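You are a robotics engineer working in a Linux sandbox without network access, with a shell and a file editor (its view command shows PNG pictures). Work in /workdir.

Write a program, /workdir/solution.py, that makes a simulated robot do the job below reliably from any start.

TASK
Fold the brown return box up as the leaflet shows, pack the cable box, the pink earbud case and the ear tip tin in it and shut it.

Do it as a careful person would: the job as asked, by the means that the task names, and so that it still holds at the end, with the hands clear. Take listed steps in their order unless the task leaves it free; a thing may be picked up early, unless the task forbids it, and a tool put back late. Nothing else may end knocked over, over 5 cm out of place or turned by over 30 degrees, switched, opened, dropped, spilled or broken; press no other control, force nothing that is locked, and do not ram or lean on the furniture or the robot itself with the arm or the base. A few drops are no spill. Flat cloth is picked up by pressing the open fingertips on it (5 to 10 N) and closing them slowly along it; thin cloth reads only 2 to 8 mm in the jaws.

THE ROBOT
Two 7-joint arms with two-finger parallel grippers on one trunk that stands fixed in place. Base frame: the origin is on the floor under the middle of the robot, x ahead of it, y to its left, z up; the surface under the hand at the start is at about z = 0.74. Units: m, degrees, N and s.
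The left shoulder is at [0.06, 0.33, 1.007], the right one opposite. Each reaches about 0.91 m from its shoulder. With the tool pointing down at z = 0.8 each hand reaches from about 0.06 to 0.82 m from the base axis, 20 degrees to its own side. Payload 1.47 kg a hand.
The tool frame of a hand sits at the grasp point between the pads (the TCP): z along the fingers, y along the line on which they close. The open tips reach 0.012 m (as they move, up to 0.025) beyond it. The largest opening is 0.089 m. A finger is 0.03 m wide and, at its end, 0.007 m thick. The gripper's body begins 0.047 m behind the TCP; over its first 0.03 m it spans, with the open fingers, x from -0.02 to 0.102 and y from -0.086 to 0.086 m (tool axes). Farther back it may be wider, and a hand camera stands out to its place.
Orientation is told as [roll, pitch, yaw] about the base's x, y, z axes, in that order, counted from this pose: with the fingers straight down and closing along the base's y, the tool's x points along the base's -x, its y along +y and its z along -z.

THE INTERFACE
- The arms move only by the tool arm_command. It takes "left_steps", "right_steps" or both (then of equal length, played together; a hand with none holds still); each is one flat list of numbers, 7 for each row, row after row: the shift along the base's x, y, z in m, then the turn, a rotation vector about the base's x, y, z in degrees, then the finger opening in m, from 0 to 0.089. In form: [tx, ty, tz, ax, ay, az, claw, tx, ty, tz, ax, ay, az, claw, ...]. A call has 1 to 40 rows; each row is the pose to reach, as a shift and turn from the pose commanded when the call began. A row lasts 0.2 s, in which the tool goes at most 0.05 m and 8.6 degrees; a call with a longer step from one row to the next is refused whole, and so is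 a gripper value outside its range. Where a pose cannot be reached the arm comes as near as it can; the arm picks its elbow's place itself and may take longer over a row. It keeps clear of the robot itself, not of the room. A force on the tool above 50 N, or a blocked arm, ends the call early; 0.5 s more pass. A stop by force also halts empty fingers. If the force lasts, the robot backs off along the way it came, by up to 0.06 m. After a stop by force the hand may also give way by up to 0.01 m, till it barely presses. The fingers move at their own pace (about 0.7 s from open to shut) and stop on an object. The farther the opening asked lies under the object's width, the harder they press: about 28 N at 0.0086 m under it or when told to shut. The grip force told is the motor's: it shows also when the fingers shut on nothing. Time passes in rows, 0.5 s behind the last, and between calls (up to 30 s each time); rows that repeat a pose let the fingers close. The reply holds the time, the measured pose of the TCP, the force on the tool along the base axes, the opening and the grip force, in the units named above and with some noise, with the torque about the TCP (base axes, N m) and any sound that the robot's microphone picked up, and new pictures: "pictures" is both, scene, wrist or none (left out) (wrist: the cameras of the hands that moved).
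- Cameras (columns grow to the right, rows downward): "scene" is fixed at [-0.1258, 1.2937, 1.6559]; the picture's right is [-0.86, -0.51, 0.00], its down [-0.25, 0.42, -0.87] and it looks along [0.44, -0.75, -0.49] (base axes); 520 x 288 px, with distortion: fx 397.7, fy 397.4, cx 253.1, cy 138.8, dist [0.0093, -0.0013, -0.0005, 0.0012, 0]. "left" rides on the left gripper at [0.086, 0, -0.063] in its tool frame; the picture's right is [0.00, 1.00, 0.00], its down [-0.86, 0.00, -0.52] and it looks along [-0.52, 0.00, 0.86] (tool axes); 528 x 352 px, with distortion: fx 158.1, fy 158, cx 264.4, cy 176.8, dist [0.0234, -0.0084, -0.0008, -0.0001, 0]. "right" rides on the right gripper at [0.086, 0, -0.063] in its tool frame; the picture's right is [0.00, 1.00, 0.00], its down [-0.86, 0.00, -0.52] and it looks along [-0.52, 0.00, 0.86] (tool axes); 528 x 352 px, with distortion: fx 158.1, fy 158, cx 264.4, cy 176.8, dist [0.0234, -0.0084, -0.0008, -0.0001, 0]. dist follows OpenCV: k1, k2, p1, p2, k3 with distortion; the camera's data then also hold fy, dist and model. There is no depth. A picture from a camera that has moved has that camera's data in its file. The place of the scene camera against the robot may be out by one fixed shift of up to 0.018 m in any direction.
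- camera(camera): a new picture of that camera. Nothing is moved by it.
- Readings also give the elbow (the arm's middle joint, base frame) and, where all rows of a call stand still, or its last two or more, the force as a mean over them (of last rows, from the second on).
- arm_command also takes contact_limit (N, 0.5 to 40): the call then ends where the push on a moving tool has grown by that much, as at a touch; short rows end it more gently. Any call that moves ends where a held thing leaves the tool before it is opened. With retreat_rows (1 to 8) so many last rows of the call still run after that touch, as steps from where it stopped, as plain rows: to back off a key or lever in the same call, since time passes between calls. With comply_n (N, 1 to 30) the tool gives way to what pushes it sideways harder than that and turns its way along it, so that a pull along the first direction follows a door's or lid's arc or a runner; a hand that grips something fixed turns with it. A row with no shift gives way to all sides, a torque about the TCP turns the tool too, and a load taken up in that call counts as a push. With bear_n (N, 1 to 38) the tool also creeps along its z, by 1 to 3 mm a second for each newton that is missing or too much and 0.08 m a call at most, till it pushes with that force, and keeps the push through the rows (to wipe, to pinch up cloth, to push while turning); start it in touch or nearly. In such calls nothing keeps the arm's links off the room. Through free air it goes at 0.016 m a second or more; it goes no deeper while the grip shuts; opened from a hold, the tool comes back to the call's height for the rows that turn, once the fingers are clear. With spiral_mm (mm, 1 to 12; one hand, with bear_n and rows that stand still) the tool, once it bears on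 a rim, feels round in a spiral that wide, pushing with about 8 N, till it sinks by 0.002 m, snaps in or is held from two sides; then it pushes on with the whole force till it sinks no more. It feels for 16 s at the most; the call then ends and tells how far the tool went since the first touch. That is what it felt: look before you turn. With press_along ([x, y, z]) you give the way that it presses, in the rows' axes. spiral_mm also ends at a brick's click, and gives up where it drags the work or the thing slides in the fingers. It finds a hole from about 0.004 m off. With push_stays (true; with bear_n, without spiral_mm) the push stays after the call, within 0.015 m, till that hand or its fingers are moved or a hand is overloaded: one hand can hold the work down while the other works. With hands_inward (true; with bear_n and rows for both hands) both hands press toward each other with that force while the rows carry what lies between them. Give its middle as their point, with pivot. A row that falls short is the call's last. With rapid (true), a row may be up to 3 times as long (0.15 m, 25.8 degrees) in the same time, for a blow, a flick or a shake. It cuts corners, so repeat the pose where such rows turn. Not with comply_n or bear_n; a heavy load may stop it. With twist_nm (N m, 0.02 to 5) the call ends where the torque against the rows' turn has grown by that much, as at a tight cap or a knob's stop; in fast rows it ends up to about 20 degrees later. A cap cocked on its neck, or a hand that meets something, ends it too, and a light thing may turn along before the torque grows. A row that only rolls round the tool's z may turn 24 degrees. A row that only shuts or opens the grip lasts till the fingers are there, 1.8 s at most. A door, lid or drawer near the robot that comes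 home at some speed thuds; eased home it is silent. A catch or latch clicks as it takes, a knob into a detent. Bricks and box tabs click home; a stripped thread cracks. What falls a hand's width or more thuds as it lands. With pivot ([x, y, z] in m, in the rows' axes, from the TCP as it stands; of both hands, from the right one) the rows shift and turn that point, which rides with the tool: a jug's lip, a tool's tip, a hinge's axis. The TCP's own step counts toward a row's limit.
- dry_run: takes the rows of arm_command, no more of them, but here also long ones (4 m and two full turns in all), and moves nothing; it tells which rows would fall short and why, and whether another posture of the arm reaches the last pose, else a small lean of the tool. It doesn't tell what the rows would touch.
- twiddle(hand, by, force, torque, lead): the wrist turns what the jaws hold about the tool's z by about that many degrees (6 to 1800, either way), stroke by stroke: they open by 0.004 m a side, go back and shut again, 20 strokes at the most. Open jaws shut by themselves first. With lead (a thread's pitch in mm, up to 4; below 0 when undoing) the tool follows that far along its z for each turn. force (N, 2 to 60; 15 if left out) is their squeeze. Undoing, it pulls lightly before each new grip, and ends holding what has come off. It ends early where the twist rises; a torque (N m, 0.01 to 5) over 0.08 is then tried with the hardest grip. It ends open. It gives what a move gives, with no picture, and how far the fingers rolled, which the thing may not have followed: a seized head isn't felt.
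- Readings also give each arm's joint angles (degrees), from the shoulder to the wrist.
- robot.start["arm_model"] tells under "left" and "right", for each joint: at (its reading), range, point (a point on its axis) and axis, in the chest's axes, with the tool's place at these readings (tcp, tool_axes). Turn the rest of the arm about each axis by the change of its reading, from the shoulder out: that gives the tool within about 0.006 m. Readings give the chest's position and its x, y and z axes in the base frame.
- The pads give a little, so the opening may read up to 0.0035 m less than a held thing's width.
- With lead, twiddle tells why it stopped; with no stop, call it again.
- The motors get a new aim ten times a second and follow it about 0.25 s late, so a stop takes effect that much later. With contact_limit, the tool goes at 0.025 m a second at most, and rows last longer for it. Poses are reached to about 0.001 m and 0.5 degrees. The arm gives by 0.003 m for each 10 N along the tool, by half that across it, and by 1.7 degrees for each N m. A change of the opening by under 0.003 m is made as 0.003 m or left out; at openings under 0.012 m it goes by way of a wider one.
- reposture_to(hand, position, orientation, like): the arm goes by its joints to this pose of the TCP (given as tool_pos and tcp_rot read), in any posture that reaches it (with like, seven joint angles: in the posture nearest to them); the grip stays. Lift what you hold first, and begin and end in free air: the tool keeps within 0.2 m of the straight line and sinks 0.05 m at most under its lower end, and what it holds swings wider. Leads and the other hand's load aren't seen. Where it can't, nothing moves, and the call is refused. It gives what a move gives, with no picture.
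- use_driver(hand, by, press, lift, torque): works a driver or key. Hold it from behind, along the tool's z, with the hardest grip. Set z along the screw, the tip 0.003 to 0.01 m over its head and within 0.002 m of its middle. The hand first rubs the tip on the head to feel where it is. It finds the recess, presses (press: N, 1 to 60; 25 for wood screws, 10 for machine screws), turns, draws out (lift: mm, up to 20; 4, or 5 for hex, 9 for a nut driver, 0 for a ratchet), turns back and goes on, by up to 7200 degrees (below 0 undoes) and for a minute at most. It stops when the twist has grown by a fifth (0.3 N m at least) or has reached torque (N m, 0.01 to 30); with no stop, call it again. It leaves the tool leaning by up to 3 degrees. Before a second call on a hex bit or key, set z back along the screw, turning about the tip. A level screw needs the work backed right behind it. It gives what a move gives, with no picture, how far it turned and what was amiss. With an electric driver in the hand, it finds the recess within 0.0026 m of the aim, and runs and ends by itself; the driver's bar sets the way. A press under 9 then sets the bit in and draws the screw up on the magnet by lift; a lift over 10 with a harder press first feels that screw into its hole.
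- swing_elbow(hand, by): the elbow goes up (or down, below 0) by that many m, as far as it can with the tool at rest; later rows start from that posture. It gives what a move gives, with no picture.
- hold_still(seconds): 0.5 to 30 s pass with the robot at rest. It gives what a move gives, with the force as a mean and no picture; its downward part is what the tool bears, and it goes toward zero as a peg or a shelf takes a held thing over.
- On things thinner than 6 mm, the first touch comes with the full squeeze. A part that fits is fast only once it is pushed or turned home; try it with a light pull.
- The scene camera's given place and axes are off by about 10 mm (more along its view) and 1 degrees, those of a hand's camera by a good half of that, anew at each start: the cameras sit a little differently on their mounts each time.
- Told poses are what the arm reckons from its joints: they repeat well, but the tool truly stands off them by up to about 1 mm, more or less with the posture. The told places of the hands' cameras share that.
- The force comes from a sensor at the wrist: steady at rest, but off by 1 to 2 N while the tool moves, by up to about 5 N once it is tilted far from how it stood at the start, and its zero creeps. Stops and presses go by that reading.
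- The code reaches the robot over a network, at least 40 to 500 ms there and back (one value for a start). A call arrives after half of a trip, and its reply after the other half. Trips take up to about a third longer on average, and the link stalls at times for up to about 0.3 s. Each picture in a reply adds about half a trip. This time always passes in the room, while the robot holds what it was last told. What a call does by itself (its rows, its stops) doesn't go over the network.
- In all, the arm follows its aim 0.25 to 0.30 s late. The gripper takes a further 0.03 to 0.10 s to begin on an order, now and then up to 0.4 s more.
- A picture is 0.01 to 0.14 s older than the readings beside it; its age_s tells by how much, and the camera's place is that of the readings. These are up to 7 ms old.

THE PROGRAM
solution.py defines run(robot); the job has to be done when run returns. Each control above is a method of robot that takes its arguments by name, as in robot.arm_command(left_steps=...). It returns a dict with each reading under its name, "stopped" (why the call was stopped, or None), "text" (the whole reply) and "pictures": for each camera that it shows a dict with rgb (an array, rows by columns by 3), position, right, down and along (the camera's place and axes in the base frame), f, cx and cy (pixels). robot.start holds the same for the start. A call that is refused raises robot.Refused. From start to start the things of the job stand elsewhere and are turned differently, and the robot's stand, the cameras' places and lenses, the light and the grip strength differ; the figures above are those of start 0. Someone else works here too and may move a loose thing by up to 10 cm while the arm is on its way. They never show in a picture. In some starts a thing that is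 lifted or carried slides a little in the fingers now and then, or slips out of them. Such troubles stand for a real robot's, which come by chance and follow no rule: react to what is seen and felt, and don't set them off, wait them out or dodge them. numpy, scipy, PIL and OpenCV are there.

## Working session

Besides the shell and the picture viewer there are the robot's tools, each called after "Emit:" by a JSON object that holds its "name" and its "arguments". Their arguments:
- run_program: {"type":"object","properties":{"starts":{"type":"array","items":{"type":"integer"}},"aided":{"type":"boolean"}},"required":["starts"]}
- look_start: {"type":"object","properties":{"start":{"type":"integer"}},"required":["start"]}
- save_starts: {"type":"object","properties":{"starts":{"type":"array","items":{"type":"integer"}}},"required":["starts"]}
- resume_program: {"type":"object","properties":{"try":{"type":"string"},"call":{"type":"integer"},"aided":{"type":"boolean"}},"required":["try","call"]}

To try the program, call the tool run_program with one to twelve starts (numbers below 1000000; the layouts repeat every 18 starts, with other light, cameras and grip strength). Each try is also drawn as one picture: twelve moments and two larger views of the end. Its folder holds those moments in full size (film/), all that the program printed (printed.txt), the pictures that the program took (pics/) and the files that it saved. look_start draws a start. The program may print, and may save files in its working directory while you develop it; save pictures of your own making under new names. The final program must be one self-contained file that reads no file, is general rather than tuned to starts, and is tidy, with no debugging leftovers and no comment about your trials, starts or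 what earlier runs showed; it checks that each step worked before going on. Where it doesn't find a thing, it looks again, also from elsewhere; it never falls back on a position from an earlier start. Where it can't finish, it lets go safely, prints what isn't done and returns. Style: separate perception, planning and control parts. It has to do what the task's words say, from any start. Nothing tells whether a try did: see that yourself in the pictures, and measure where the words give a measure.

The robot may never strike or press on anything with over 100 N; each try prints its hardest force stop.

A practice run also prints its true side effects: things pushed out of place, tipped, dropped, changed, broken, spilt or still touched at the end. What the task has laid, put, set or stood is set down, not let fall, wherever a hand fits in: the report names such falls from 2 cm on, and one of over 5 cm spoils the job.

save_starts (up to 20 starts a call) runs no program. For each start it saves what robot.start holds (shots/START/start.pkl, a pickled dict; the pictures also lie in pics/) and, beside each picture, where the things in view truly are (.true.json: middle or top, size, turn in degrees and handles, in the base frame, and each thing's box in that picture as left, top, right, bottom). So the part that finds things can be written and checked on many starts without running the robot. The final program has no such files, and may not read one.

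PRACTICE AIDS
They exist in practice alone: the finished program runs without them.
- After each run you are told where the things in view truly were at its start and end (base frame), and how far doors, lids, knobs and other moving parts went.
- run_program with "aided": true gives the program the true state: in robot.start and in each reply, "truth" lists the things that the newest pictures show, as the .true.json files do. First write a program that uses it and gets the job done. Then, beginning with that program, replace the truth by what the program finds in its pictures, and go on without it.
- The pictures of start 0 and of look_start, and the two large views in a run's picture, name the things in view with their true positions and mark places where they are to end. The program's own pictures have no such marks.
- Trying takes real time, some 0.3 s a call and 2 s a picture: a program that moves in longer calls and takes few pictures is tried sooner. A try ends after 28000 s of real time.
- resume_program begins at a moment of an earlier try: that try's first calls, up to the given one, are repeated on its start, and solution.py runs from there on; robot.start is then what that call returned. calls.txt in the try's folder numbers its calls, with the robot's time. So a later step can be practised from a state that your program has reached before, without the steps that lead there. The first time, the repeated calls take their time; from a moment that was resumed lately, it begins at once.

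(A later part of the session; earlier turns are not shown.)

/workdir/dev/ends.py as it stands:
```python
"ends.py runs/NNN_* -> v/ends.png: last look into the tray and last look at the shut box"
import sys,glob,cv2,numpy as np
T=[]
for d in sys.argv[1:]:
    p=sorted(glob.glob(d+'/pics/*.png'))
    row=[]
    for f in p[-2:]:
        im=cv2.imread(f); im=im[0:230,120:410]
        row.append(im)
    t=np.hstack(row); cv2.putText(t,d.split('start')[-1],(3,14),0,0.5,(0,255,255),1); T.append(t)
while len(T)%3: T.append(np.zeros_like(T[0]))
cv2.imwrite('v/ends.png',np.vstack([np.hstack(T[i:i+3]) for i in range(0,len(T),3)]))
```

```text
truly, parts that move: brown return box left back ear turns from 90 (shut) to 0 (open) degrees: 0 at the start, -73.6 to 160.7 on the way, 89.5 at the end; brown return box left side turns from 90 (shut) to 0 (open) degrees: 0 at the start, 0 to 159.4 on the way, 91.3 at the end; brown return box back wall turns from 90 (shut) to 0 (open) degrees: -0 at the start, -1 to 90.5 on the way, 87.5 at the end; brown return box left lid wing turns from 90 (shut) to 0 (open) degrees: 0 at the start, 0 to 162.4 on the way, 94.4 at the end; brown return box left front ear turns from 90 (shut) to 0 (open) degrees: -0 at the start, -73.7 to 158.5 on the way, 89.6 at the end; brown return box lid turns from 90 (shut) to 0 (open) degrees: -0 at the start, -0.5 to 92.2 on the way, 92.2 at the end; brown return box front wall turns from 90 (shut) to 0 (open) degrees: -0 at the start, -0.1 to 90.6 on the way, 89.4 at the end; brown return box wall top turns from 90 (shut) to 0 (open) degrees: -0 at the start, -0 to 98.7 on the way, 84.8 at the end

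start 47024: the program ran to its end; ended at 850 s after 365 calls; force stops 0; side effects: none; picture: runs/074_start47024/film.png
truly, at the start (base frame, m): brown return box middle [0.431, -0.007, 0.741], turned -63.0 degrees; cable box middle [0.549, -0.223, 0.749], turned 19.0 degrees; brown return box inside top [0.433, -0.006, 0.743], turned -63.0 degrees; pink earbud case middle [0.457, 0.219, 0.751], turned -46.0 degrees; ear tip tin middle [0.652, -0.107, 0.748], turned -77.0 degrees; brown return box right front ear middle [0.407, -0.151, 0.741], turned to -0.0 degrees (shut 90.0, open 0.0); brown return box left side middle [0.378, 0.097, 0.741], turned to 0.0 degrees (shut 90.0, open 0.0); brown return box right side middle [0.485, -0.111, 0.741], turned to -0.0 degrees (shut 90.0, open 0.0); brown return box left back ear middle [0.455, 0.136, 0.741], turned to 0.0 degrees (shut 90.0, open 0.0); brown return box left front ear middle [0.3, 0.057, 0.741], turned to -0.0 degrees (shut 90.0, open 0.0); brown return box front wall middle [0.354, -0.047, 0.741], turned to -0.0 degrees (shut 90.0, open 0.0); brown return box wall top middle [0.329, -0.06, 0.741], turned to -0.0 degrees (shut 90.0, open 0.0); brown return box inner wall middle [0.304, -0.072, 0.741], turned to -0.0 degrees (shut 90.0, open 0.0); brown return box back wall middle [0.508, 0.033, 0.741], turned to -0.0 degrees (shut 90.0, open 0.0); brown return box right back ear middle [0.561, -0.071, 0.741], turned to 0.0 degrees (shut 90.0, open 0.0); brown return box left lid wing middle [0.535, 0.165, 0.741], turned to 0.0 degrees (shut 90.0, open 0.0)
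truly, at the end (base frame, m): brown return box inside top [0.504, 0.022, 0.743], turned 179.0 degrees; green lead middle [0.419, 0.434, 0.742]; green narrow plug middle [0.529, 0.408, 0.744], turned -90.0 degrees; green wide plug middle [0.53, 0.46, 0.744], turned -90.0 degrees; brown return box wall top middle [0.504, 0.082, 0.792], turned to 84.1 degrees (shut 90.0, open 0.0); brown return box back wall middle [0.503, -0.039, 0.767], turned to 87.5 degrees (shut 90.0, open 0.0); brown return box front wall middle [0.505, 0.086, 0.767], turned to 89.5 degrees (shut 90.0, open 0.0); brown return box inner wall middle [0.504, 0.078, 0.768], turned to 95.0 degrees (shut 90.0, open 0.0); blue lead middle [0.42, 0.552, 0.742]; repaired phone middle [0.701, 0.402, 0.783], turned -90.0 degrees; brown return box lid middle [0.504, 0.017, 0.792], turned to 92.3 degrees (shut 90.0, open 0.0); brown return box right lid wing middle [0.418, 0.02, 0.774], turned to 93.9 degrees (shut 90.0, open 0.0); brown return box right side middle [0.413, 0.025, 0.767], turned to 91.4 degrees (shut 90.0, open 0.0); repaired phone middle [0.701, 0.486, 0.783], turned -90.0 degrees; duster middle [0.533, -0.566, 0.761], its own corners [[0.491, -0.483, 0.751], [0.53, -0.535, 0.741], [0.633, -0.622, 0.754], [0.497, -0.492, 0.762]], 21% lying open; brown return box left lid wing middle [0.59, 0.019, 0.774], turned to 93.8 degrees (shut 90.0, open 0.0)
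truly, parts that move: brown return box right front ear turns from 90 (shut) to 0 (open) degrees: -0 at the start, -71.3 to 158 on the way, 89.6 at the end; brown return box left side turns from 90 (shut) to 0 (open) degrees: 0 at the start, 0 to 159.2 on the way, 91.4 at the end; brown return box right side turns from 90 (shut) to 0 (open) degrees: -0 at the start, -0 to 158.6 on the way, 91.4 at the end; brown return box left back ear turns from 90 (shut) to 0 (open) degrees: 0 at the start, -73.2 to 159.5 on the way, 89.5 at the end; brown return box left front ear turns from 90 (shut) to 0 (open) degrees: -0 at the start, -73.2 to 158.1 on the way, 89.6 at the end; brown return box front wall turns from 90 (shut) to 0 (open) degrees: -0 at the start, -0.1 to 90.5 on the way, 89.5 at the end; brown return box wall top turns from 90 (shut) to 0 (open) degrees: -0 at the start, -0 to 98.8 on the way, 84.1 at the end; brown return box inner wall turns from 90 (shut) to 0 (open) degrees: -0 at the start, -0 to 108.7 on the way, 95 at the end
raise the right side: the jaws missed the earbud case

start 47025: the program ran to its end; ended at 878 s after 352 calls; force stops 0; side effects: none; picture: runs/074_start47025/film.png
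truly, at the start (base frame, m): brown return box middle [0.499, -0.136, 0.741], turned -64.0 degrees; cable box middle [0.651, -0.302, 0.749], turned -105.0 degrees; brown return box inside top [0.501, -0.135, 0.743], turned -64.0 degrees; pink earbud case middle [0.451, 0.182, 0.751], turned 70.0 degrees; ear tip tin middle [0.422, -0.342, 0.748], turned 170.0 degrees; brown return box right front ear middle [0.472, -0.279, 0.741], turned to -0.0 degrees (shut 90.0, open 0.0); brown return box right side middle [0.55, -0.241, 0.741], turned to 0.0 degrees (shut 90.0, open 0.0); brown return box wall top middle [0.396, -0.187, 0.741], turned to -0.0 degrees (shut 90.0, open 0.0); brown return box inner wall middle [0.371, -0.199, 0.741], turned to -0.0 degrees (shut 90.0, open 0.0); brown return box front wall middle [0.421, -0.174, 0.741], turned to -0.0 degrees (shut 90.0, open 0.0); brown return box left side middle [0.448, -0.031, 0.741], turned to -0.0 degrees (shut 90.0, open 0.0); brown return box left front ear middle [0.369, -0.07, 0.741], turned to -0.0 degrees (shut 90.0, open 0.0); brown return box right back ear middle [0.628, -0.203, 0.741], turned to 0.0 degrees (shut 90.0, open 0.0); brown return box left back ear middle [0.525, 0.007, 0.741], turned to 0.0 degrees (shut 90.0, open 0.0); brown return box back wall middle [0.577, -0.098, 0.741], turned to -0.0 degrees (shut 90.0, open 0.0); brown return box left lid wing middle [0.606, 0.034, 0.741], turned to 0.0 degrees (shut 90.0, open 0.0)
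truly, at the end (base frame, m): brown return box inside top [0.511, 0.006, 0.743], turned -179.0 degrees; green lead middle [0.469, 0.284, 0.742]; blue lead middle [0.47, 0.402, 0.742]; green wide plug middle [0.58, 0.31, 0.744], turned -90.0 degrees; green narrow plug middle [0.579, 0.258, 0.744], turned -90.0 degrees; blue narrow plug middle [0.579, 0.376, 0.744], turned -90.0 degrees; blue wide plug middle [0.58, 0.428, 0.744], turned -90.0 degrees; brown return box wall top middle [0.51, 0.066, 0.792], turned to 83.5 degrees (shut 90.0, open 0.0); brown return box front wall middle [0.51, 0.069, 0.767], turned to 89.5 degrees (shut 90.0, open 0.0); brown return box back wall middle [0.512, -0.055, 0.767], turned to 87.5 degrees (shut 90.0, open 0.0); brown return box inner wall middle [0.51, 0.062, 0.768], turned to 95.6 degrees (shut 90.0, open 0.0); brown return box lid middle [0.511, 0.0, 0.791], turned to 92.7 degrees (shut 90.0, open 0.0); brown return box right side middle [0.42, 0.006, 0.767], turned to 91.3 degrees (shut 90.0, open 0.0); repaired phone middle [0.751, 0.336, 0.783], turned -90.0 degrees; repaired phone middle [0.751, 0.252, 0.783], turned -90.0 degrees; brown return box left lid wing middle [0.597, 0.005, 0.773], turned to 94.3 degrees (shut 90.0, open 0.0)
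truly, parts that move: brown return box right front ear turns from 90 (shut) to 0 (open) degrees: -0 at the start, -71.9 to 160.8 on the way, 89.6 at the end; brown return box right side turns from 90 (shut) to 0 (open) degrees: 0 at the start, 0 to 158.8 on the way, 91.3 at the end; brown return box wall top turns from 90 (shut) to 0 (open) degrees: -0 at the start, -0 to 98.7 on the way, 83.5 at the end; brown return box inner wall turns from 90 (shut) to 0 (open) degrees: -0 at the start, -0 to 109.6 on the way, 95.6 at the end; brown return box front wall turns from 90 (shut) to 0 (open) degrees: -0 at the start, -0.1 to 90.6 on the way, 89.5 at the end; brown return box left side turns from 90 (shut) to 0 (open) degrees: -0 at the start, -0 to 158.9 on the way, 91.2 at the end; brown return box left front ear turns from 90 (shut) to 0 (open) degrees: -0 at the start, -72.3 to 157.1 on the way, 89.6 at the end; brown return box right back ear turns from 90 (shut) to 0 (open) degrees: 0 at the start, -71.9 to 160.6 on the way, 89.5 at the end

start 47026: the program ran to its end; ended at 925 s after 350 calls; force stops 0; side effects: none; picture: runs/074_start47026/film.png
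truly, at the start (base frame, m): brown return box middle [0.487, 0.007, 0.741], turned -72.0 degrees; cable box middle [0.381, -0.27, 0.749], turned 175.0 degrees; brown return box inside top [0.489, 0.007, 0.743], turned -72.0 degrees; pink earbud case middle [0.428, 0.248, 0.751], turned -151.0 degrees; ear tip tin middle [0.67, -0.169, 0.748], turned -50.0 degrees; brown return box left back ear middle [0.533, 0.144, 0.741], turned to 0.0 degrees (shut 90.0, open 0.0); brown return box left side middle [0.451, 0.118, 0.741], turned to 0.0 degrees (shut 90.0, open 0.0); brown return box left lid wing middle [0.618, 0.16, 0.741], turned to 0.0 degrees (shut 90.0, open 0.0); green narrow plug middle [0.529, 0.358, 0.744], turned -90.0 degrees; brown return box left front ear middle [0.368, 0.091, 0.741], turned to -0.0 degrees (shut 90.0, open 0.0); brown return box back wall middle [0.57, 0.034, 0.741], turned to -0.0 degrees (shut 90.0, open 0.0); brown return box right front ear middle [0.44, -0.131, 0.741], turned to -0.0 degrees (shut 90.0, open 0.0); green lead middle [0.419, 0.384, 0.742]; brown return box lid middle [0.647, 0.059, 0.741], turned to -0.0 degrees (shut 90.0, open 0.0); green wide plug middle [0.53, 0.41, 0.744], turned -90.0 degrees; repaired phone middle [0.701, 0.352, 0.783], turned -90.0 degrees
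truly, at the end (base frame, m): brown return box inside top [0.504, 0.015, 0.743], turned -180.0 degrees; green lead middle [0.419, 0.384, 0.742]; green narrow plug middle [0.529, 0.358, 0.744], turned -90.0 degrees; green wide plug middle [0.53, 0.41, 0.744], turned -90.0 degrees; blue narrow plug middle [0.529, 0.476, 0.744], turned -90.0 degrees; blue lead middle [0.42, 0.502, 0.742]; brown return box wall top middle [0.504, 0.076, 0.792], turned to 83.5 degrees (shut 90.0, open 0.0); brown return box front wall middle [0.504, 0.079, 0.767], turned to 89.5 degrees (shut 90.0, open 0.0); brown return box back wall middle [0.504, -0.046, 0.767], turned to 87.5 degrees (shut 90.0, open 0.0); brown return box inner wall middle [0.504, 0.072, 0.768], turned to 95.6 degrees (shut 90.0, open 0.0); brown return box lid flap middle [0.504, 0.067, 0.771], turned to 87.3 degrees (shut 90.0, open 0.0); repaired phone middle [0.701, 0.352, 0.783], turned -90.0 degrees; brown return box lid middle [0.504, 0.01, 0.792], turned to 92.4 degrees (shut 90.0, open 0.0); brown return box right side middle [0.413, 0.017, 0.767], turned to 91.3 degrees (shut 90.0, open 0.0); repaired phone middle [0.701, 0.436, 0.783], turned -90.0 degrees; brown return box left lid wing middle [0.59, 0.013, 0.773], turned to 95.2 degrees (shut 90.0, open 0.0)
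truly, parts that move: brown return box left back ear turns from 90 (shut) to 0 (open) degrees: 0 at the start, -71.2 to 159.5 on the way, 89.5 at the end; brown return box left side turns from 90 (shut) to 0 (open) degrees: 0 at the start, 0 to 158.6 on the way, 91.4 at the end; brown return box left lid wing turns from 90 (shut) to 0 (open) degrees: 0 at the start, 0 to 163.3 on the way, 95.2 at the end; brown return box left front ear turns from 90 (shut) to 0 (open) degrees: -0 at the start, -71.2 to 159.9 on the way, 89.6 at the end; brown return box back wall turns from 90 (shut) to 0 (open) degrees: -0 at the start, -0.5 to 90.5 on the way, 87.5 at the end; brown return box right front ear turns from 90 (shut) to 0 (open) degrees: -0 at the start, -71.8 to 159.7 on the way, 89.6 at the end; brown return box lid turns from 90 (shut) to 0 (open) degrees: -0 at the start, -0.4 to 92.4 on the way, 92.4 at the end; brown return box right side turns from 90 (shut) to 0 (open) degrees: 0 at the start, 0 to 158.8 on the way, 91.3 at the end

start 47027: the program ran to its end; ended at 807 s after 327 calls; force stops 0; side effects: none; picture: runs/074_start47027/film.png
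truly, at the start (base frame, m): brown return box middle [0.384, -0.099, 0.741], turned -98.0 degrees; cable box middle [0.27, -0.309, 0.749], turned -34.0 degrees; brown return box inside top [0.386, -0.099, 0.743], turned -98.0 degrees; pink earbud case middle [0.278, 0.164, 0.751], turned 30.0 degrees; ear tip tin middle [0.354, -0.307, 0.748], turned 15.0 degrees; brown return box left back ear middle [0.486, 0.004, 0.741], turned to 0.0 degrees (shut 90.0, open 0.0); brown return box left side middle [0.401, 0.017, 0.741], turned to 0.0 degrees (shut 90.0, open 0.0); brown return box left lid wing middle [0.569, -0.019, 0.741], turned to 0.0 degrees (shut 90.0, open 0.0); brown return box back wall middle [0.47, -0.111, 0.741], turned to -0.0 degrees (shut 90.0, open 0.0); brown return box left front ear middle [0.314, 0.029, 0.741], turned to -0.0 degrees (shut 90.0, open 0.0); brown return box lid middle [0.551, -0.123, 0.741], turned to -0.0 degrees (shut 90.0, open 0.0); brown return box front wall middle [0.298, -0.086, 0.741], turned to -0.0 degrees (shut 90.0, open 0.0); brown return box right side middle [0.368, -0.214, 0.741], turned to 0.0 degrees (shut 90.0, open 0.0); brown return box wall top middle [0.27, -0.082, 0.741], turned to -0.0 degrees (shut 90.0, open 0.0); brown return box lid flap middle [0.627, -0.134, 0.741], turned to 0.0 degrees (shut 90.0, open 0.0); brown return box right back ear middle [0.453, -0.226, 0.741], turned to 0.0 degrees (shut 90.0, open 0.0)
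truly, at the end (base frame, m): brown return box inside top [0.474, 0.001, 0.743], turned 180.0 degrees; green wide plug middle [0.43, 0.31, 0.744], turned -90.0 degrees; green narrow plug middle [0.429, 0.258, 0.744], turned -90.0 degrees; blue narrow plug middle [0.429, 0.376, 0.744], turned -90.0 degrees; green lead middle [0.319, 0.284, 0.742]; blue wide plug middle [0.43, 0.428, 0.744], turned -90.0 degrees; repaired phone middle [0.601, 0.336, 0.783], turned -90.0 degrees; repaired phone middle [0.601, 0.252, 0.783], turned -90.0 degrees; blue lead middle [0.32, 0.402, 0.742]; repaired phone middle [0.601, 0.42, 0.783], turned -90.0 degrees; brown return box wall top middle [0.474, 0.061, 0.792], turned to 83.2 degrees (shut 90.0, open 0.0); brown return box back wall middle [0.474, -0.06, 0.767], turned to 87.5 degrees (shut 90.0, open 0.0); brown return box front wall middle [0.474, 0.064, 0.767], turned to 89.5 degrees (shut 90.0, open 0.0); brown return box inner wall middle [0.474, 0.057, 0.768], turned to 95.9 degrees (shut 90.0, open 0.0); brown return box lid flap middle [0.474, 0.053, 0.771], turned to 87.3 degrees (shut 90.0, open 0.0); brown return box lid middle [0.474, -0.005, 0.792], turned to 92.3 degrees (shut 90.0, open 0.0)
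truly, parts that move: brown return box left back ear turns from 90 (shut) to 0 (open) degrees: 0 at the start, -72.2 to 159.6 on the way, 89.5 at the end; brown return box left side turns from 90 (shut) to 0 (open) degrees: 0 at the start, 0 to 158.9 on the way, 91.4 at the end; brown return box left lid wing turns from 90 (shut) to 0 (open) degrees: 0 at the start, 0 to 163.8 on the way, 94.8 at the end; brown return box back wall turns from 90 (shut) to 0 (open) degrees: -0 at the start, -1.6 to 90.6 on the way, 87.5 at the end; brown return box left front ear turns from 90 (shut) to 0 (open) degrees: -0 at the start, -72.3 to 159.3 on the way, 89.6 at the end; brown return box lid turns from 90 (shut) to 0 (open) degrees: -0 at the start, -0.4 to 92.3 on the way, 92.3 at the end; brown return box front wall turns from 90 (shut) to 0 (open) degrees: -0 at the start, -0 to 90.5 on the way, 89.5 at the end; brown return box right side turns from 90 (shut) to 0 (open) degrees: 0 at the start, 0 to 159.6 on the way, 91.4 at the end

start 47028: the program ran to its end; ended at 822 s after 340 calls; force stops 0; side effects: none; picture: runs/074_start47028/film.png
truly, at the start (base frame, m): brown return box middle [0.469, -0.068, 0.741], turned -62.0 degrees; cable box middle [0.553, -0.308, 0.749], turned -105.0 degrees; brown return box inside top [0.471, -0.067, 0.743], turned -62.0 degrees; pink earbud case middle [0.41, 0.196, 0.751], turned 74.0 degrees; ear tip tin middle [0.385, -0.311, 0.748], turned -47.0 degrees; brown return box right front ear middle [0.446, -0.212, 0.741], turned to -0.0 degrees (shut 90.0, open 0.0); brown return box left back ear middle [0.491, 0.076, 0.741], turned to 0.0 degrees (shut 90.0, open 0.0); brown return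 box right side middle [0.524, -0.171, 0.741], turned to 0.0 degrees (shut 90.0, open 0.0); brown return box left side middle [0.415, 0.035, 0.741], turned to 0.0 degrees (shut 90.0, open 0.0); brown return box left lid wing middle [0.571, 0.105, 0.741], turned to 0.0 degrees (shut 90.0, open 0.0); brown return box left front ear middle [0.337, -0.006, 0.741], turned to -0.0 degrees (shut 90.0, open 0.0); brown return box right back ear middle [0.6, -0.13, 0.741], turned to 0.0 degrees (shut 90.0, open 0.0); brown return box back wall middle [0.546, -0.027, 0.741], turned to -0.0 degrees (shut 90.0, open 0.0); brown return box lid middle [0.618, 0.011, 0.741], turned to -0.0 degrees (shut 90.0, open 0.0); brown return box front wall middle [0.392, -0.108, 0.741], turned to -0.0 degrees (shut 90.0, open 0.0); duster middle [0.533, -0.666, 0.761], its own corners [[0.491, -0.583, 0.751], [0.53, -0.635, 0.741], [0.633, -0.722, 0.754], [0.497, -0.592, 0.762]], 21% lying open
truly, at the end (base frame, m): brown return box inside top [0.502, 0.025, 0.743], turned -179.0 degrees; green lead middle [0.419, 0.334, 0.742]; green narrow plug middle [0.529, 0.308, 0.744], turned -90.0 degrees; green wide plug middle [0.53, 0.36, 0.744], turned -90.0 degrees; blue lead middle [0.42, 0.452, 0.742]; blue narrow plug middle [0.529, 0.426, 0.744], turned -90.0 degrees; blue wide plug middle [0.53, 0.478, 0.744], turned -90.0 degrees; brown return box wall top middle [0.501, 0.085, 0.792], turned to 84.4 degrees (shut 90.0, open 0.0); brown return box front wall middle [0.501, 0.088, 0.767], turned to 89.5 degrees (shut 90.0, open 0.0); brown return box back wall middle [0.503, -0.036, 0.767], turned to 87.4 degrees (shut 90.0, open 0.0); brown return box inner wall middle [0.501, 0.081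, 0.768], turned to 94.7 degrees (shut 90.0, open 0.0); repaired phone middle [0.701, 0.302, 0.783], turned -90.0 degrees; repaired phone middle [0.701, 0.386, 0.783], turned -90.0 degrees; brown return box lid middle [0.502, 0.019, 0.792], turned to 91.9 degrees (shut 90.0, open 0.0); brown return box right side middle [0.411, 0.025, 0.767], turned to 91.3 degrees (shut 90.0, open 0.0); repaired phone middle [0.701, 0.47, 0.783], turned -90.0 degrees
truly, parts that move: brown return box right front ear turns from 90 (shut) to 0 (open) degrees: -0 at the start, -71.1 to 160 on the way, 89.6 at the end; brown return box left back ear turns from 90 (shut) to 0 (open) degrees: 0 at the start, -73.6 to 160.9 on the way, 89.5 at the end; brown return box right side turns from 90 (shut) to 0 (open) degrees: 0 at the start, 0 to 158.6 on the way, 91.3 at the end; brown return box left side turns from 90 (shut) to 0 (open) degrees: 0 at the start, 0 to 159.4 on the way, 91.3 at the end; brown return box left lid wing turns from 90 (shut) to 0 (open) degrees: 0 at the start, 0 to 162.1 on the way, 94.1 at the end; brown return box left front ear turns from 90 (shut) to 0 (open) degrees: -0 at the start, -73.7 to 157.8 on the way, 89.6 at the end; brown return box right back ear turns from 90 (shut) to 0 (open) degrees: 0 at the start, -71.1 to 159.6 on the way, 89.5 at the end; brown return box back wall turns from 90 (shut) to 0 (open) degrees: -0 at the start, -1.3 to 90.5 on the way, 87.4 at the end

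start 47029: the program ran to its end; ended at 974 s after 350 calls; force stops 0; side effects: none; picture: runs/074_start47029/film.png
truly, at the start (base frame, m): brown return box middle [0.435, -0.039, 0.741], turned -115.0 degrees; cable box middle [0.46, -0.249, 0.749], turned -28.0 degrees; brown return box inside top [0.437, -0.039, 0.743], turned -115.0 degrees; pink earbud case middle [0.323, 0.188, 0.751], turned -126.0 degrees; ear tip tin middle [0.376, -0.232, 0.748], turned 103.0 degrees; brown return box left front ear middle [0.404, 0.104, 0.741], turned to -0.0 degrees (shut 90.0, open 0.0); brown return box left side middle [0.484, 0.068, 0.741], turned to 0.0 degrees (shut 90.0, open 0.0); brown return box left back ear middle [0.562, 0.031, 0.741], turned to 0.0 degrees (shut 90.0, open 0.0); brown return box front wall middle [0.356, -0.002, 0.741], turned to -0.0 degrees (shut 90.0, open 0.0); brown return box wall top middle [0.33, 0.009, 0.741], turned to -0.0 degrees (shut 90.0, open 0.0); brown return box inner wall middle [0.305, 0.021, 0.741], turned to -0.0 degrees (shut 90.0, open 0.0); brown return box back wall middle [0.514, -0.075, 0.741], turned to -0.0 degrees (shut 90.0, open 0.0); brown return box right back ear middle [0.465, -0.18, 0.741], turned to 0.0 degrees (shut 90.0, open 0.0); brown return box right side middle [0.387, -0.145, 0.741], turned to 0.0 degrees (shut 90.0, open 0.0); green narrow plug middle [0.479, 0.358, 0.744], turned -90.0 degrees; brown return box left lid wing middle [0.635, -0.014, 0.741], turned to 0.0 degrees (shut 90.0, open 0.0)
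truly, at the end (base frame, m): brown return box inside top [0.504, 0.027, 0.743], turned 179.0 degrees; green narrow plug middle [0.479, 0.358, 0.744], turned -90.0 degrees; green lead middle [0.369, 0.384, 0.742]; green wide plug middle [0.48, 0.41, 0.744], turned -90.0 degrees; blue narrow plug middle [0.479, 0.476, 0.744], turned -90.0 degrees; repaired phone middle [0.651, 0.352, 0.783], turned -90.0 degrees; blue lead middle [0.37, 0.502, 0.742]; brown return box wall top middle [0.504, 0.087, 0.792], turned to 83.3 degrees (shut 90.0, open 0.0); blue wide plug middle [0.48, 0.528, 0.744], turned -90.0 degrees; brown return box back wall middle [0.503, -0.034, 0.767], turned to 87.5 degrees (shut 90.0, open 0.0); repaired phone middle [0.651, 0.436, 0.783], turned -90.0 degrees; brown return box front wall middle [0.504, 0.091, 0.767], turned to 89.5 degrees (shut 90.0, open 0.0); brown return box inner wall middle [0.504, 0.083, 0.768], turned to 95.8 degrees (shut 90.0, open 0.0); brown return box lid middle [0.504, 0.022, 0.791], turned to 92.7 degrees (shut 90.0, open 0.0); brown return box right side middle [0.413, 0.03, 0.767], turned to 91.4 degrees (shut 90.0, open 0.0); brown return box left lid wing middle [0.589, 0.024, 0.773], turned to 95.5 degrees (shut 90.0, open 0.0)
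truly, parts that move: brown return box left front ear turns from 90 (shut) to 0 (open) degrees: -0 at the start, -71.4 to 160 on the way, 89.6 at the end; brown return box left side turns from 90 (shut) to 0 (open) degrees: 0 at the start, 0 to 158.6 on the way, 91.4 at the end; brown return box left back ear turns from 90 (shut) to 0 (open) degrees: 0 at the start, -71.4 to 159.4 on the way, 89.5 at the end; brown return box front wall turns from 90 (shut) to 0 (open) degrees: -0 at the start, -0 to 90.5 on the way, 89.5 at the end; brown return box wall top turns from 90 (shut) to 0 (open) degrees: -0 at the start, -0 to 98.9 on the way, 83.3 at the end; brown return box inner wall turns from 90 (shut) to 0 (open) degrees: -0 at the start, -0 to 109.2 on the way, 95.8 at the end; brown return box back wall turns from 90 (shut) to 0 (open) degrees: -0 at the start, -0.7 to 90.6 on the way, 87.5 at the end; brown return box right back ear turns from 90 (shut) to 0 (open) degrees: 0 at the start, -73.8 to 161.5 on the way, 89.5 at the end

start 47030: the program ran to its end; ended at 989 s after 372 calls; force stops 0; side effects: none; picture: runs/074_start47030/film.png
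truly, at the start (base frame, m): brown return box middle [0.361, -0.012, 0.741], turned -52.0 degrees; cable box middle [0.497, -0.204, 0.749], turned -103.0 degrees; brown return box inside top [0.362, -0.011, 0.743], turned -52.0 degrees; pink earbud case middle [0.339, 0.248, 0.751], turned -150.0 degrees; ear tip tin middle [0.262, -0.23, 0.748], turned 157.0 degrees; brown return box lid middle [0.494, 0.091, 0.741], turned to -0.0 degrees (shut 90.0, open 0.0); brown return box back wall middle [0.43, 0.041, 0.741], turned to -0.0 degrees (shut 90.0, open 0.0); brown return box left lid wing middle [0.432, 0.176, 0.741], turned to 0.0 degrees (shut 90.0, open 0.0); brown return box left back ear middle [0.358, 0.133, 0.741], turned to 0.0 degrees (shut 90.0, open 0.0); brown return box lid flap middle [0.555, 0.138, 0.741], turned to 0.0 degrees (shut 90.0, open 0.0); brown return box right lid wing middle [0.561, 0.009, 0.741], turned to 0.0 degrees (shut 90.0, open 0.0); brown return box right side middle [0.432, -0.104, 0.741], turned to 0.0 degrees (shut 90.0, open 0.0); brown return box right back ear middle [0.5, -0.052, 0.741], turned to 0.0 degrees (shut 90.0, open 0.0); brown return box left side middle [0.29, 0.08, 0.741], turned to -0.0 degrees (shut 90.0, open 0.0); brown return box right front ear middle [0.363, -0.158, 0.741], turned to -0.0 degrees (shut 90.0, open 0.0); leaflet middle [0.791, -0.053, 0.873], turned -87.0 degrees
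truly, at the end (base frame, m): brown return box inside top [0.473, 0.027, 0.743], turned -180.0 degrees; green narrow plug middle [0.429, 0.358, 0.744], turned -90.0 degrees; green wide plug middle [0.43, 0.41, 0.744], turned -90.0 degrees; repaired phone middle [0.601, 0.352, 0.783], turned -90.0 degrees; green lead middle [0.319, 0.384, 0.742]; blue narrow plug middle [0.429, 0.476, 0.744], turned -90.0 degrees; repaired phone middle [0.601, 0.436, 0.783], turned -90.0 degrees; brown return box wall top middle [0.473, 0.088, 0.792], turned to 83.4 degrees (shut 90.0, open 0.0); blue wide plug middle [0.43, 0.528, 0.744], turned -90.0 degrees; brown return box front wall middle [0.473, 0.091, 0.767], turned to 89.5 degrees (shut 90.0, open 0.0); brown return box back wall middle [0.474, -0.034, 0.767], turned to 87.5 degrees (shut 90.0, open 0.0); blue lead middle [0.32, 0.502, 0.742]; brown return box inner wall middle [0.473, 0.084, 0.768], turned to 95.7 degrees (shut 90.0, open 0.0); brown return box lid flap middle [0.473, 0.079, 0.77], turned to 86.9 degrees (shut 90.0, open 0.0); brown return box lid middle [0.473, 0.022, 0.791], turned to 92.8 degrees (shut 90.0, open 0.0); brown return box right side middle [0.382, 0.028, 0.767], turned to 91.4 degrees (shut 90.0, open 0.0)
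truly, parts that move: brown return box lid turns from 90 (shut) to 0 (open) degrees: -0 at the start, -0.2 to 92.8 on the way, 92.8 at the end; brown return box back wall turns from 90 (shut) to 0 (open) degrees: -0 at the start, -1.3 to 90.5 on the way, 87.5 at the end; brown return box left lid wing turns from 90 (shut) to 0 (open) degrees: 0 at the start, 0 to 162.3 on the way, 95.1 at the end; brown return box left back ear turns from 90 (shut) to 0 (open) degrees: 0 at the start, -70.2 to 160.1 on the way, 89.5 at the end; brown return box lid flap turns from 90 (shut) to 0 (open) degrees: 0 at the start, 0 to 105.5 on the way, 86.9 at the end; brown return box right lid wing turns from 90 (shut) to 0 (open) degrees: 0 at the start, 0 to 162.9 on the way, 95.4 at the end; brown return box right side turns from 90 (shut) to 0 (open) degrees: 0 at the start, 0 to 158.8 on the way, 91.4 at the end; brown return box right back ear turns from 90 (shut) to 0 (open) degrees: 0 at the start, -71.7 to 159.6 on the way, 89.5 at the end
raise the right side: the jaws missed the cable box

start 47031: the program ran to its end; ended at 858 s after 347 calls; force stops 0; side effects: none; picture: runs/074_start47031/film.png
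truly, at the start (base frame, m): brown return box middle [0.457, 0.022, 0.741], turned -82.0 degrees; cable box middle [0.579, -0.162, 0.749], turned 64.0 degrees; brown return box inside top [0.459, 0.022, 0.743], turned -82.0 degrees; pink earbud case middle [0.434, 0.263, 0.751], turned 13.0 degrees; ear tip tin middle [0.469, -0.174, 0.748], turned 39.0 degrees; brown return box left side middle [0.442, 0.137, 0.741], turned to 0.0 degrees (shut 90.0, open 0.0); brown return box left back ear middle [0.527, 0.149, 0.741], turned to 0.0 degrees (shut 90.0, open 0.0); brown return box left front ear middle [0.355, 0.126, 0.741], turned to -0.0 degrees (shut 90.0, open 0.0); brown return box left lid wing middle [0.613, 0.149, 0.741], turned to 0.0 degrees (shut 90.0, open 0.0); brown return box back wall middle [0.543, 0.033, 0.741], turned to -0.0 degrees (shut 90.0, open 0.0); brown return box right side middle [0.473, -0.094, 0.741], turned to -0.0 degrees (shut 90.0, open 0.0); brown return box right front ear middle [0.386, -0.105, 0.741], turned to -0.0 degrees (shut 90.0, open 0.0); brown return box front wall middle [0.371, 0.01, 0.741], turned to -0.0 degrees (shut 90.0, open 0.0); brown return box lid middle [0.624, 0.044, 0.741], turned to -0.0 degrees (shut 90.0, open 0.0); brown return box wall top middle [0.343, 0.007, 0.741], turned to -0.0 degrees (shut 90.0, open 0.0); green lead middle [0.469, 0.484, 0.742]
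truly, at the end (base frame, m): brown return box inside top [0.512, 0.023, 0.743], turned -178.0 degrees; green lead middle [0.469, 0.484, 0.742]; green narrow plug middle [0.579, 0.458, 0.744], turned -90.0 degrees; brown return box wall top middle [0.51, 0.083, 0.792], turned to 83.7 degrees (shut 90.0, open 0.0); brown return box front wall middle [0.51, 0.087, 0.767], turned to 89.5 degrees (shut 90.0, open 0.0); brown return box back wall middle [0.513, -0.038, 0.767], turned to 87.5 degrees (shut 90.0, open 0.0); brown return box inner wall middle [0.51, 0.079, 0.768], turned to 95.4 degrees (shut 90.0, open 0.0); brown return box lid middle [0.512, 0.018, 0.791], turned to 92.8 degrees (shut 90.0, open 0.0); brown return box right side middle [0.421, 0.022, 0.767], turned to 91.4 degrees (shut 90.0, open 0.0); duster middle [0.583, -0.516, 0.761], its own corners [[0.541, -0.433, 0.751], [0.58, -0.485, 0.741], [0.683, -0.572, 0.754], [0.547, -0.442, 0.762]], 21% lying open; blue lead middle [0.47, 0.602, 0.742]; brown return box left lid wing middle [0.597, 0.023, 0.773], turned to 94.8 degrees (shut 90.0, open 0.0); brown return box left side middle [0.602, 0.027, 0.767], turned to 91.3 degrees (shut 90.0, open 0.0)
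truly, parts that move: brown return box left side turns from 90 (shut) to 0 (open) degrees: 0 at the start, 0 to 158.9 on the way, 91.3 at the end; brown return box left back ear turns from 90 (shut) to 0 (open) degrees: 0 at the start, -72.1 to 161.3 on the way, 89.5 at the end; brown return box left front ear turns from 90 (shut) to 0 (open) degrees: -0 at the start, -72.2 to 158.7 on the way, 89.6 at the end; brown return box left lid wing turns from 90 (shut) to 0 (open) degrees: 0 at the start, 0 to 162.5 on the way, 94.8 at the end; brown return box back wall turns from 90 (shut) to 0 (open) degrees: -0 at the start, -0.3 to 90.5 on the way, 87.5 at the end; brown return box right side turns from 90 (shut) to 0 (open) degrees: -0 at the start, -0 to 159.1 on the way, 91.4 at the end; brown return box right front ear turns from 90 (shut) to 0 (open) degrees: -0 at the start, -72.9 to 159.7 on the way, 89.6 at the end; brown return box front wall turns from 90 (shut) to 0 (open) degrees: -0 at the start, -0.1 to 90.6 on the way, 89.5 at the end

start 47032: the program ran to its end; ended at 971 s after 358 calls; force stops 0; side effects: none; picture: runs/074_start47032/film.png
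truly, at the start (base frame, m): brown return box middle [0.573, -0.144, 0.741], turned -76.0 degrees; cable box middle [0.733, -0.306, 0.749], turned 100.0 degrees; brown return box inside top [0.575, -0.144, 0.743], turned -76.0 degrees; pink earbud case middle [0.64, 0.113, 0.751], turned 5.0 degrees; ear tip tin middle [0.401, -0.34, 0.748], turned 43.0 degrees; brown return box right front ear middle [0.517, -0.279, 0.741], turned to -0.0 degrees (shut 90.0, open 0.0); brown return box inner wall middle [0.435, -0.179, 0.741], turned to -0.0 degrees (shut 90.0, open 0.0); brown return box wall top middle [0.462, -0.173, 0.741], turned to -0.0 degrees (shut 90.0, open 0.0); brown return box front wall middle [0.489, -0.166, 0.741], turned to -0.0 degrees (shut 90.0, open 0.0); brown return box left front ear middle [0.46, -0.053, 0.741], turned to -0.0 degrees (shut 90.0, open 0.0); brown return box right side middle [0.602, -0.258, 0.741], turned to 0.0 degrees (shut 90.0, open 0.0); brown return box left side middle [0.545, -0.031, 0.741], turned to 0.0 degrees (shut 90.0, open 0.0); brown return box left back ear middle [0.629, -0.01, 0.741], turned to 0.0 degrees (shut 90.0, open 0.0); brown return box right back ear middle [0.685, -0.236, 0.741], turned to 0.0 degrees (shut 90.0, open 0.0); brown return box back wall middle [0.658, -0.123, 0.741], turned to -0.0 degrees (shut 90.0, open 0.0); green lead middle [0.469, 0.334, 0.742]
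truly, at the end (base frame, m): brown return box inside top [0.508, 0.025, 0.743], turned -179.0 degrees; green lead middle [0.469, 0.334, 0.742]; blue lead middle [0.47, 0.452, 0.742]; green narrow plug middle [0.579, 0.308, 0.744], turned -90.0 degrees; green wide plug middle [0.58, 0.36, 0.744], turned -90.0 degrees; blue narrow plug middle [0.579, 0.426, 0.744], turned -90.0 degrees; brown return box wall top middle [0.507, 0.086, 0.792], turned to 83.9 degrees (shut 90.0, open 0.0); brown return box back wall middle [0.509, -0.036, 0.767], turned to 87.5 degrees (shut 90.0, open 0.0); blue wide plug middle [0.58, 0.478, 0.744], turned -90.0 degrees; brown return box front wall middle [0.507, 0.089, 0.767], turned to 89.5 degrees (shut 90.0, open 0.0); brown return box inner wall middle [0.507, 0.082, 0.768], turned to 95.3 degrees (shut 90.0, open 0.0); brown return box lid flap middle [0.507, 0.077, 0.77], turned to 86.6 degrees (shut 90.0, open 0.0); brown return box lid middle [0.508, 0.02, 0.791], turned to 93.1 degrees (shut 90.0, open 0.0); brown return box right side middle [0.417, 0.026, 0.767], turned to 91.4 degrees (shut 90.0, open 0.0); repaired phone middle [0.751, 0.302, 0.783], turned -90.0 degrees; brown return box left lid wing middle [0.593, 0.024, 0.773], turned to 94.9 degrees (shut 90.0, open 0.0)
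truly, parts that move: brown return box right front ear turns from 90 (shut) to 0 (open) degrees: -0 at the start, -69.1 to 158.4 on the way, 89.6 at the end; brown return box inner wall turns from 90 (shut) to 0 (open) degrees: -0 at the start, -0 to 108.9 on the way, 95.3 at the end; brown return box wall top turns from 90 (shut) to 0 (open) degrees: -0 at the start, -0 to 98.7 on the way, 83.9 at the end; brown return box front wall turns from 90 (shut) to 0 (open) degrees: -0 at the start, -0.1 to 90.5 on the way, 89.5 at the end; brown return box left front ear turns from 90 (shut) to 0 (open) degrees: -0 at the start, -70.1 to 158.3 on the way, 89.6 at the end; brown return box right side turns from 90 (shut) to 0 (open) degrees: 0 at the start, 0 to 157.9 on the way, 91.4 at the end; brown return box left side turns from 90 (shut) to 0 (open) degrees: 0 at the start, 0 to 158.2 on the way, 91.4 at the end; brown return box left back ear turns from 90 (shut) to 0 (open) degrees: 0 at the start, -70.1 to 159.7 on the way, 89.5 at the end
pack the cable box: the hand met something on its way to the cable box
```

```bash
cd /workdir && md5sum solution.py && wc solution.py && ls runs | tail -5 && python3 dev/ends.py runs/074_*
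```

```text
3cba465f516764c4fc8f58f35f9a6aef  solution.py
  2149  12227 101157 solution.py
074_start47028
074_start47029
074_start47030
074_start47031
074_start47032
```

View /workdir/v/ends.png

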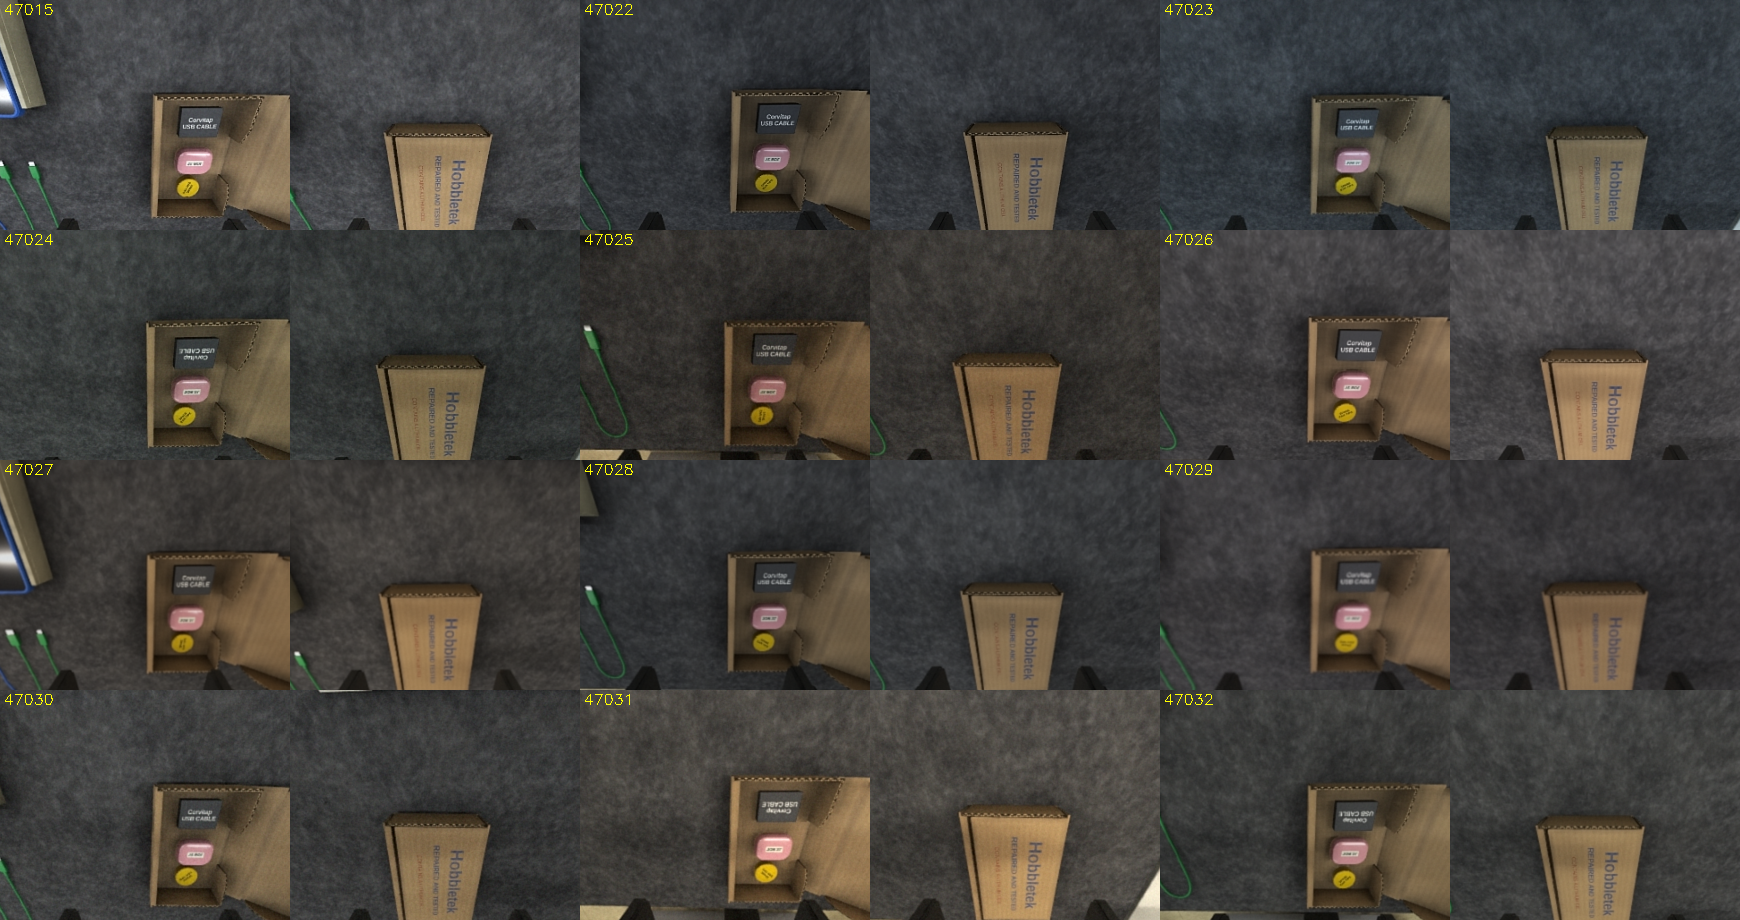

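```bash
cd /workdir && cat dev/ends.py && ls runs/074_start47024 && cat runs/074_start47024/printed.txt
```

```text
"ends.py runs/NNN_* -> v/ends.png: last look into the tray and last look at the shut box"
import sys,glob,cv2,numpy as np
T=[]
for d in sys.argv[1:]:
    p=sorted(glob.glob(d+'/pics/*.png'))
    row=[]
    for f in p[-2:]:
        im=cv2.imread(f); im=im[0:230,120:410]
        row.append(im)
    t=np.hstack(row); cv2.putText(t,d.split('start')[-1],(3,14),0,0.5,(0,255,255),1); T.append(t)
while len(T)%3: T.append(np.zeros_like(T[0]))
cv2.imwrite('v/ends.png',np.vstack([np.hstack(T[i:i+3]) for i in range(0,len(T),3)]))
calls.txt
film
film.png
pics
printed.txt
solution.py
raise the right side: the jaws missed the earbud case
```

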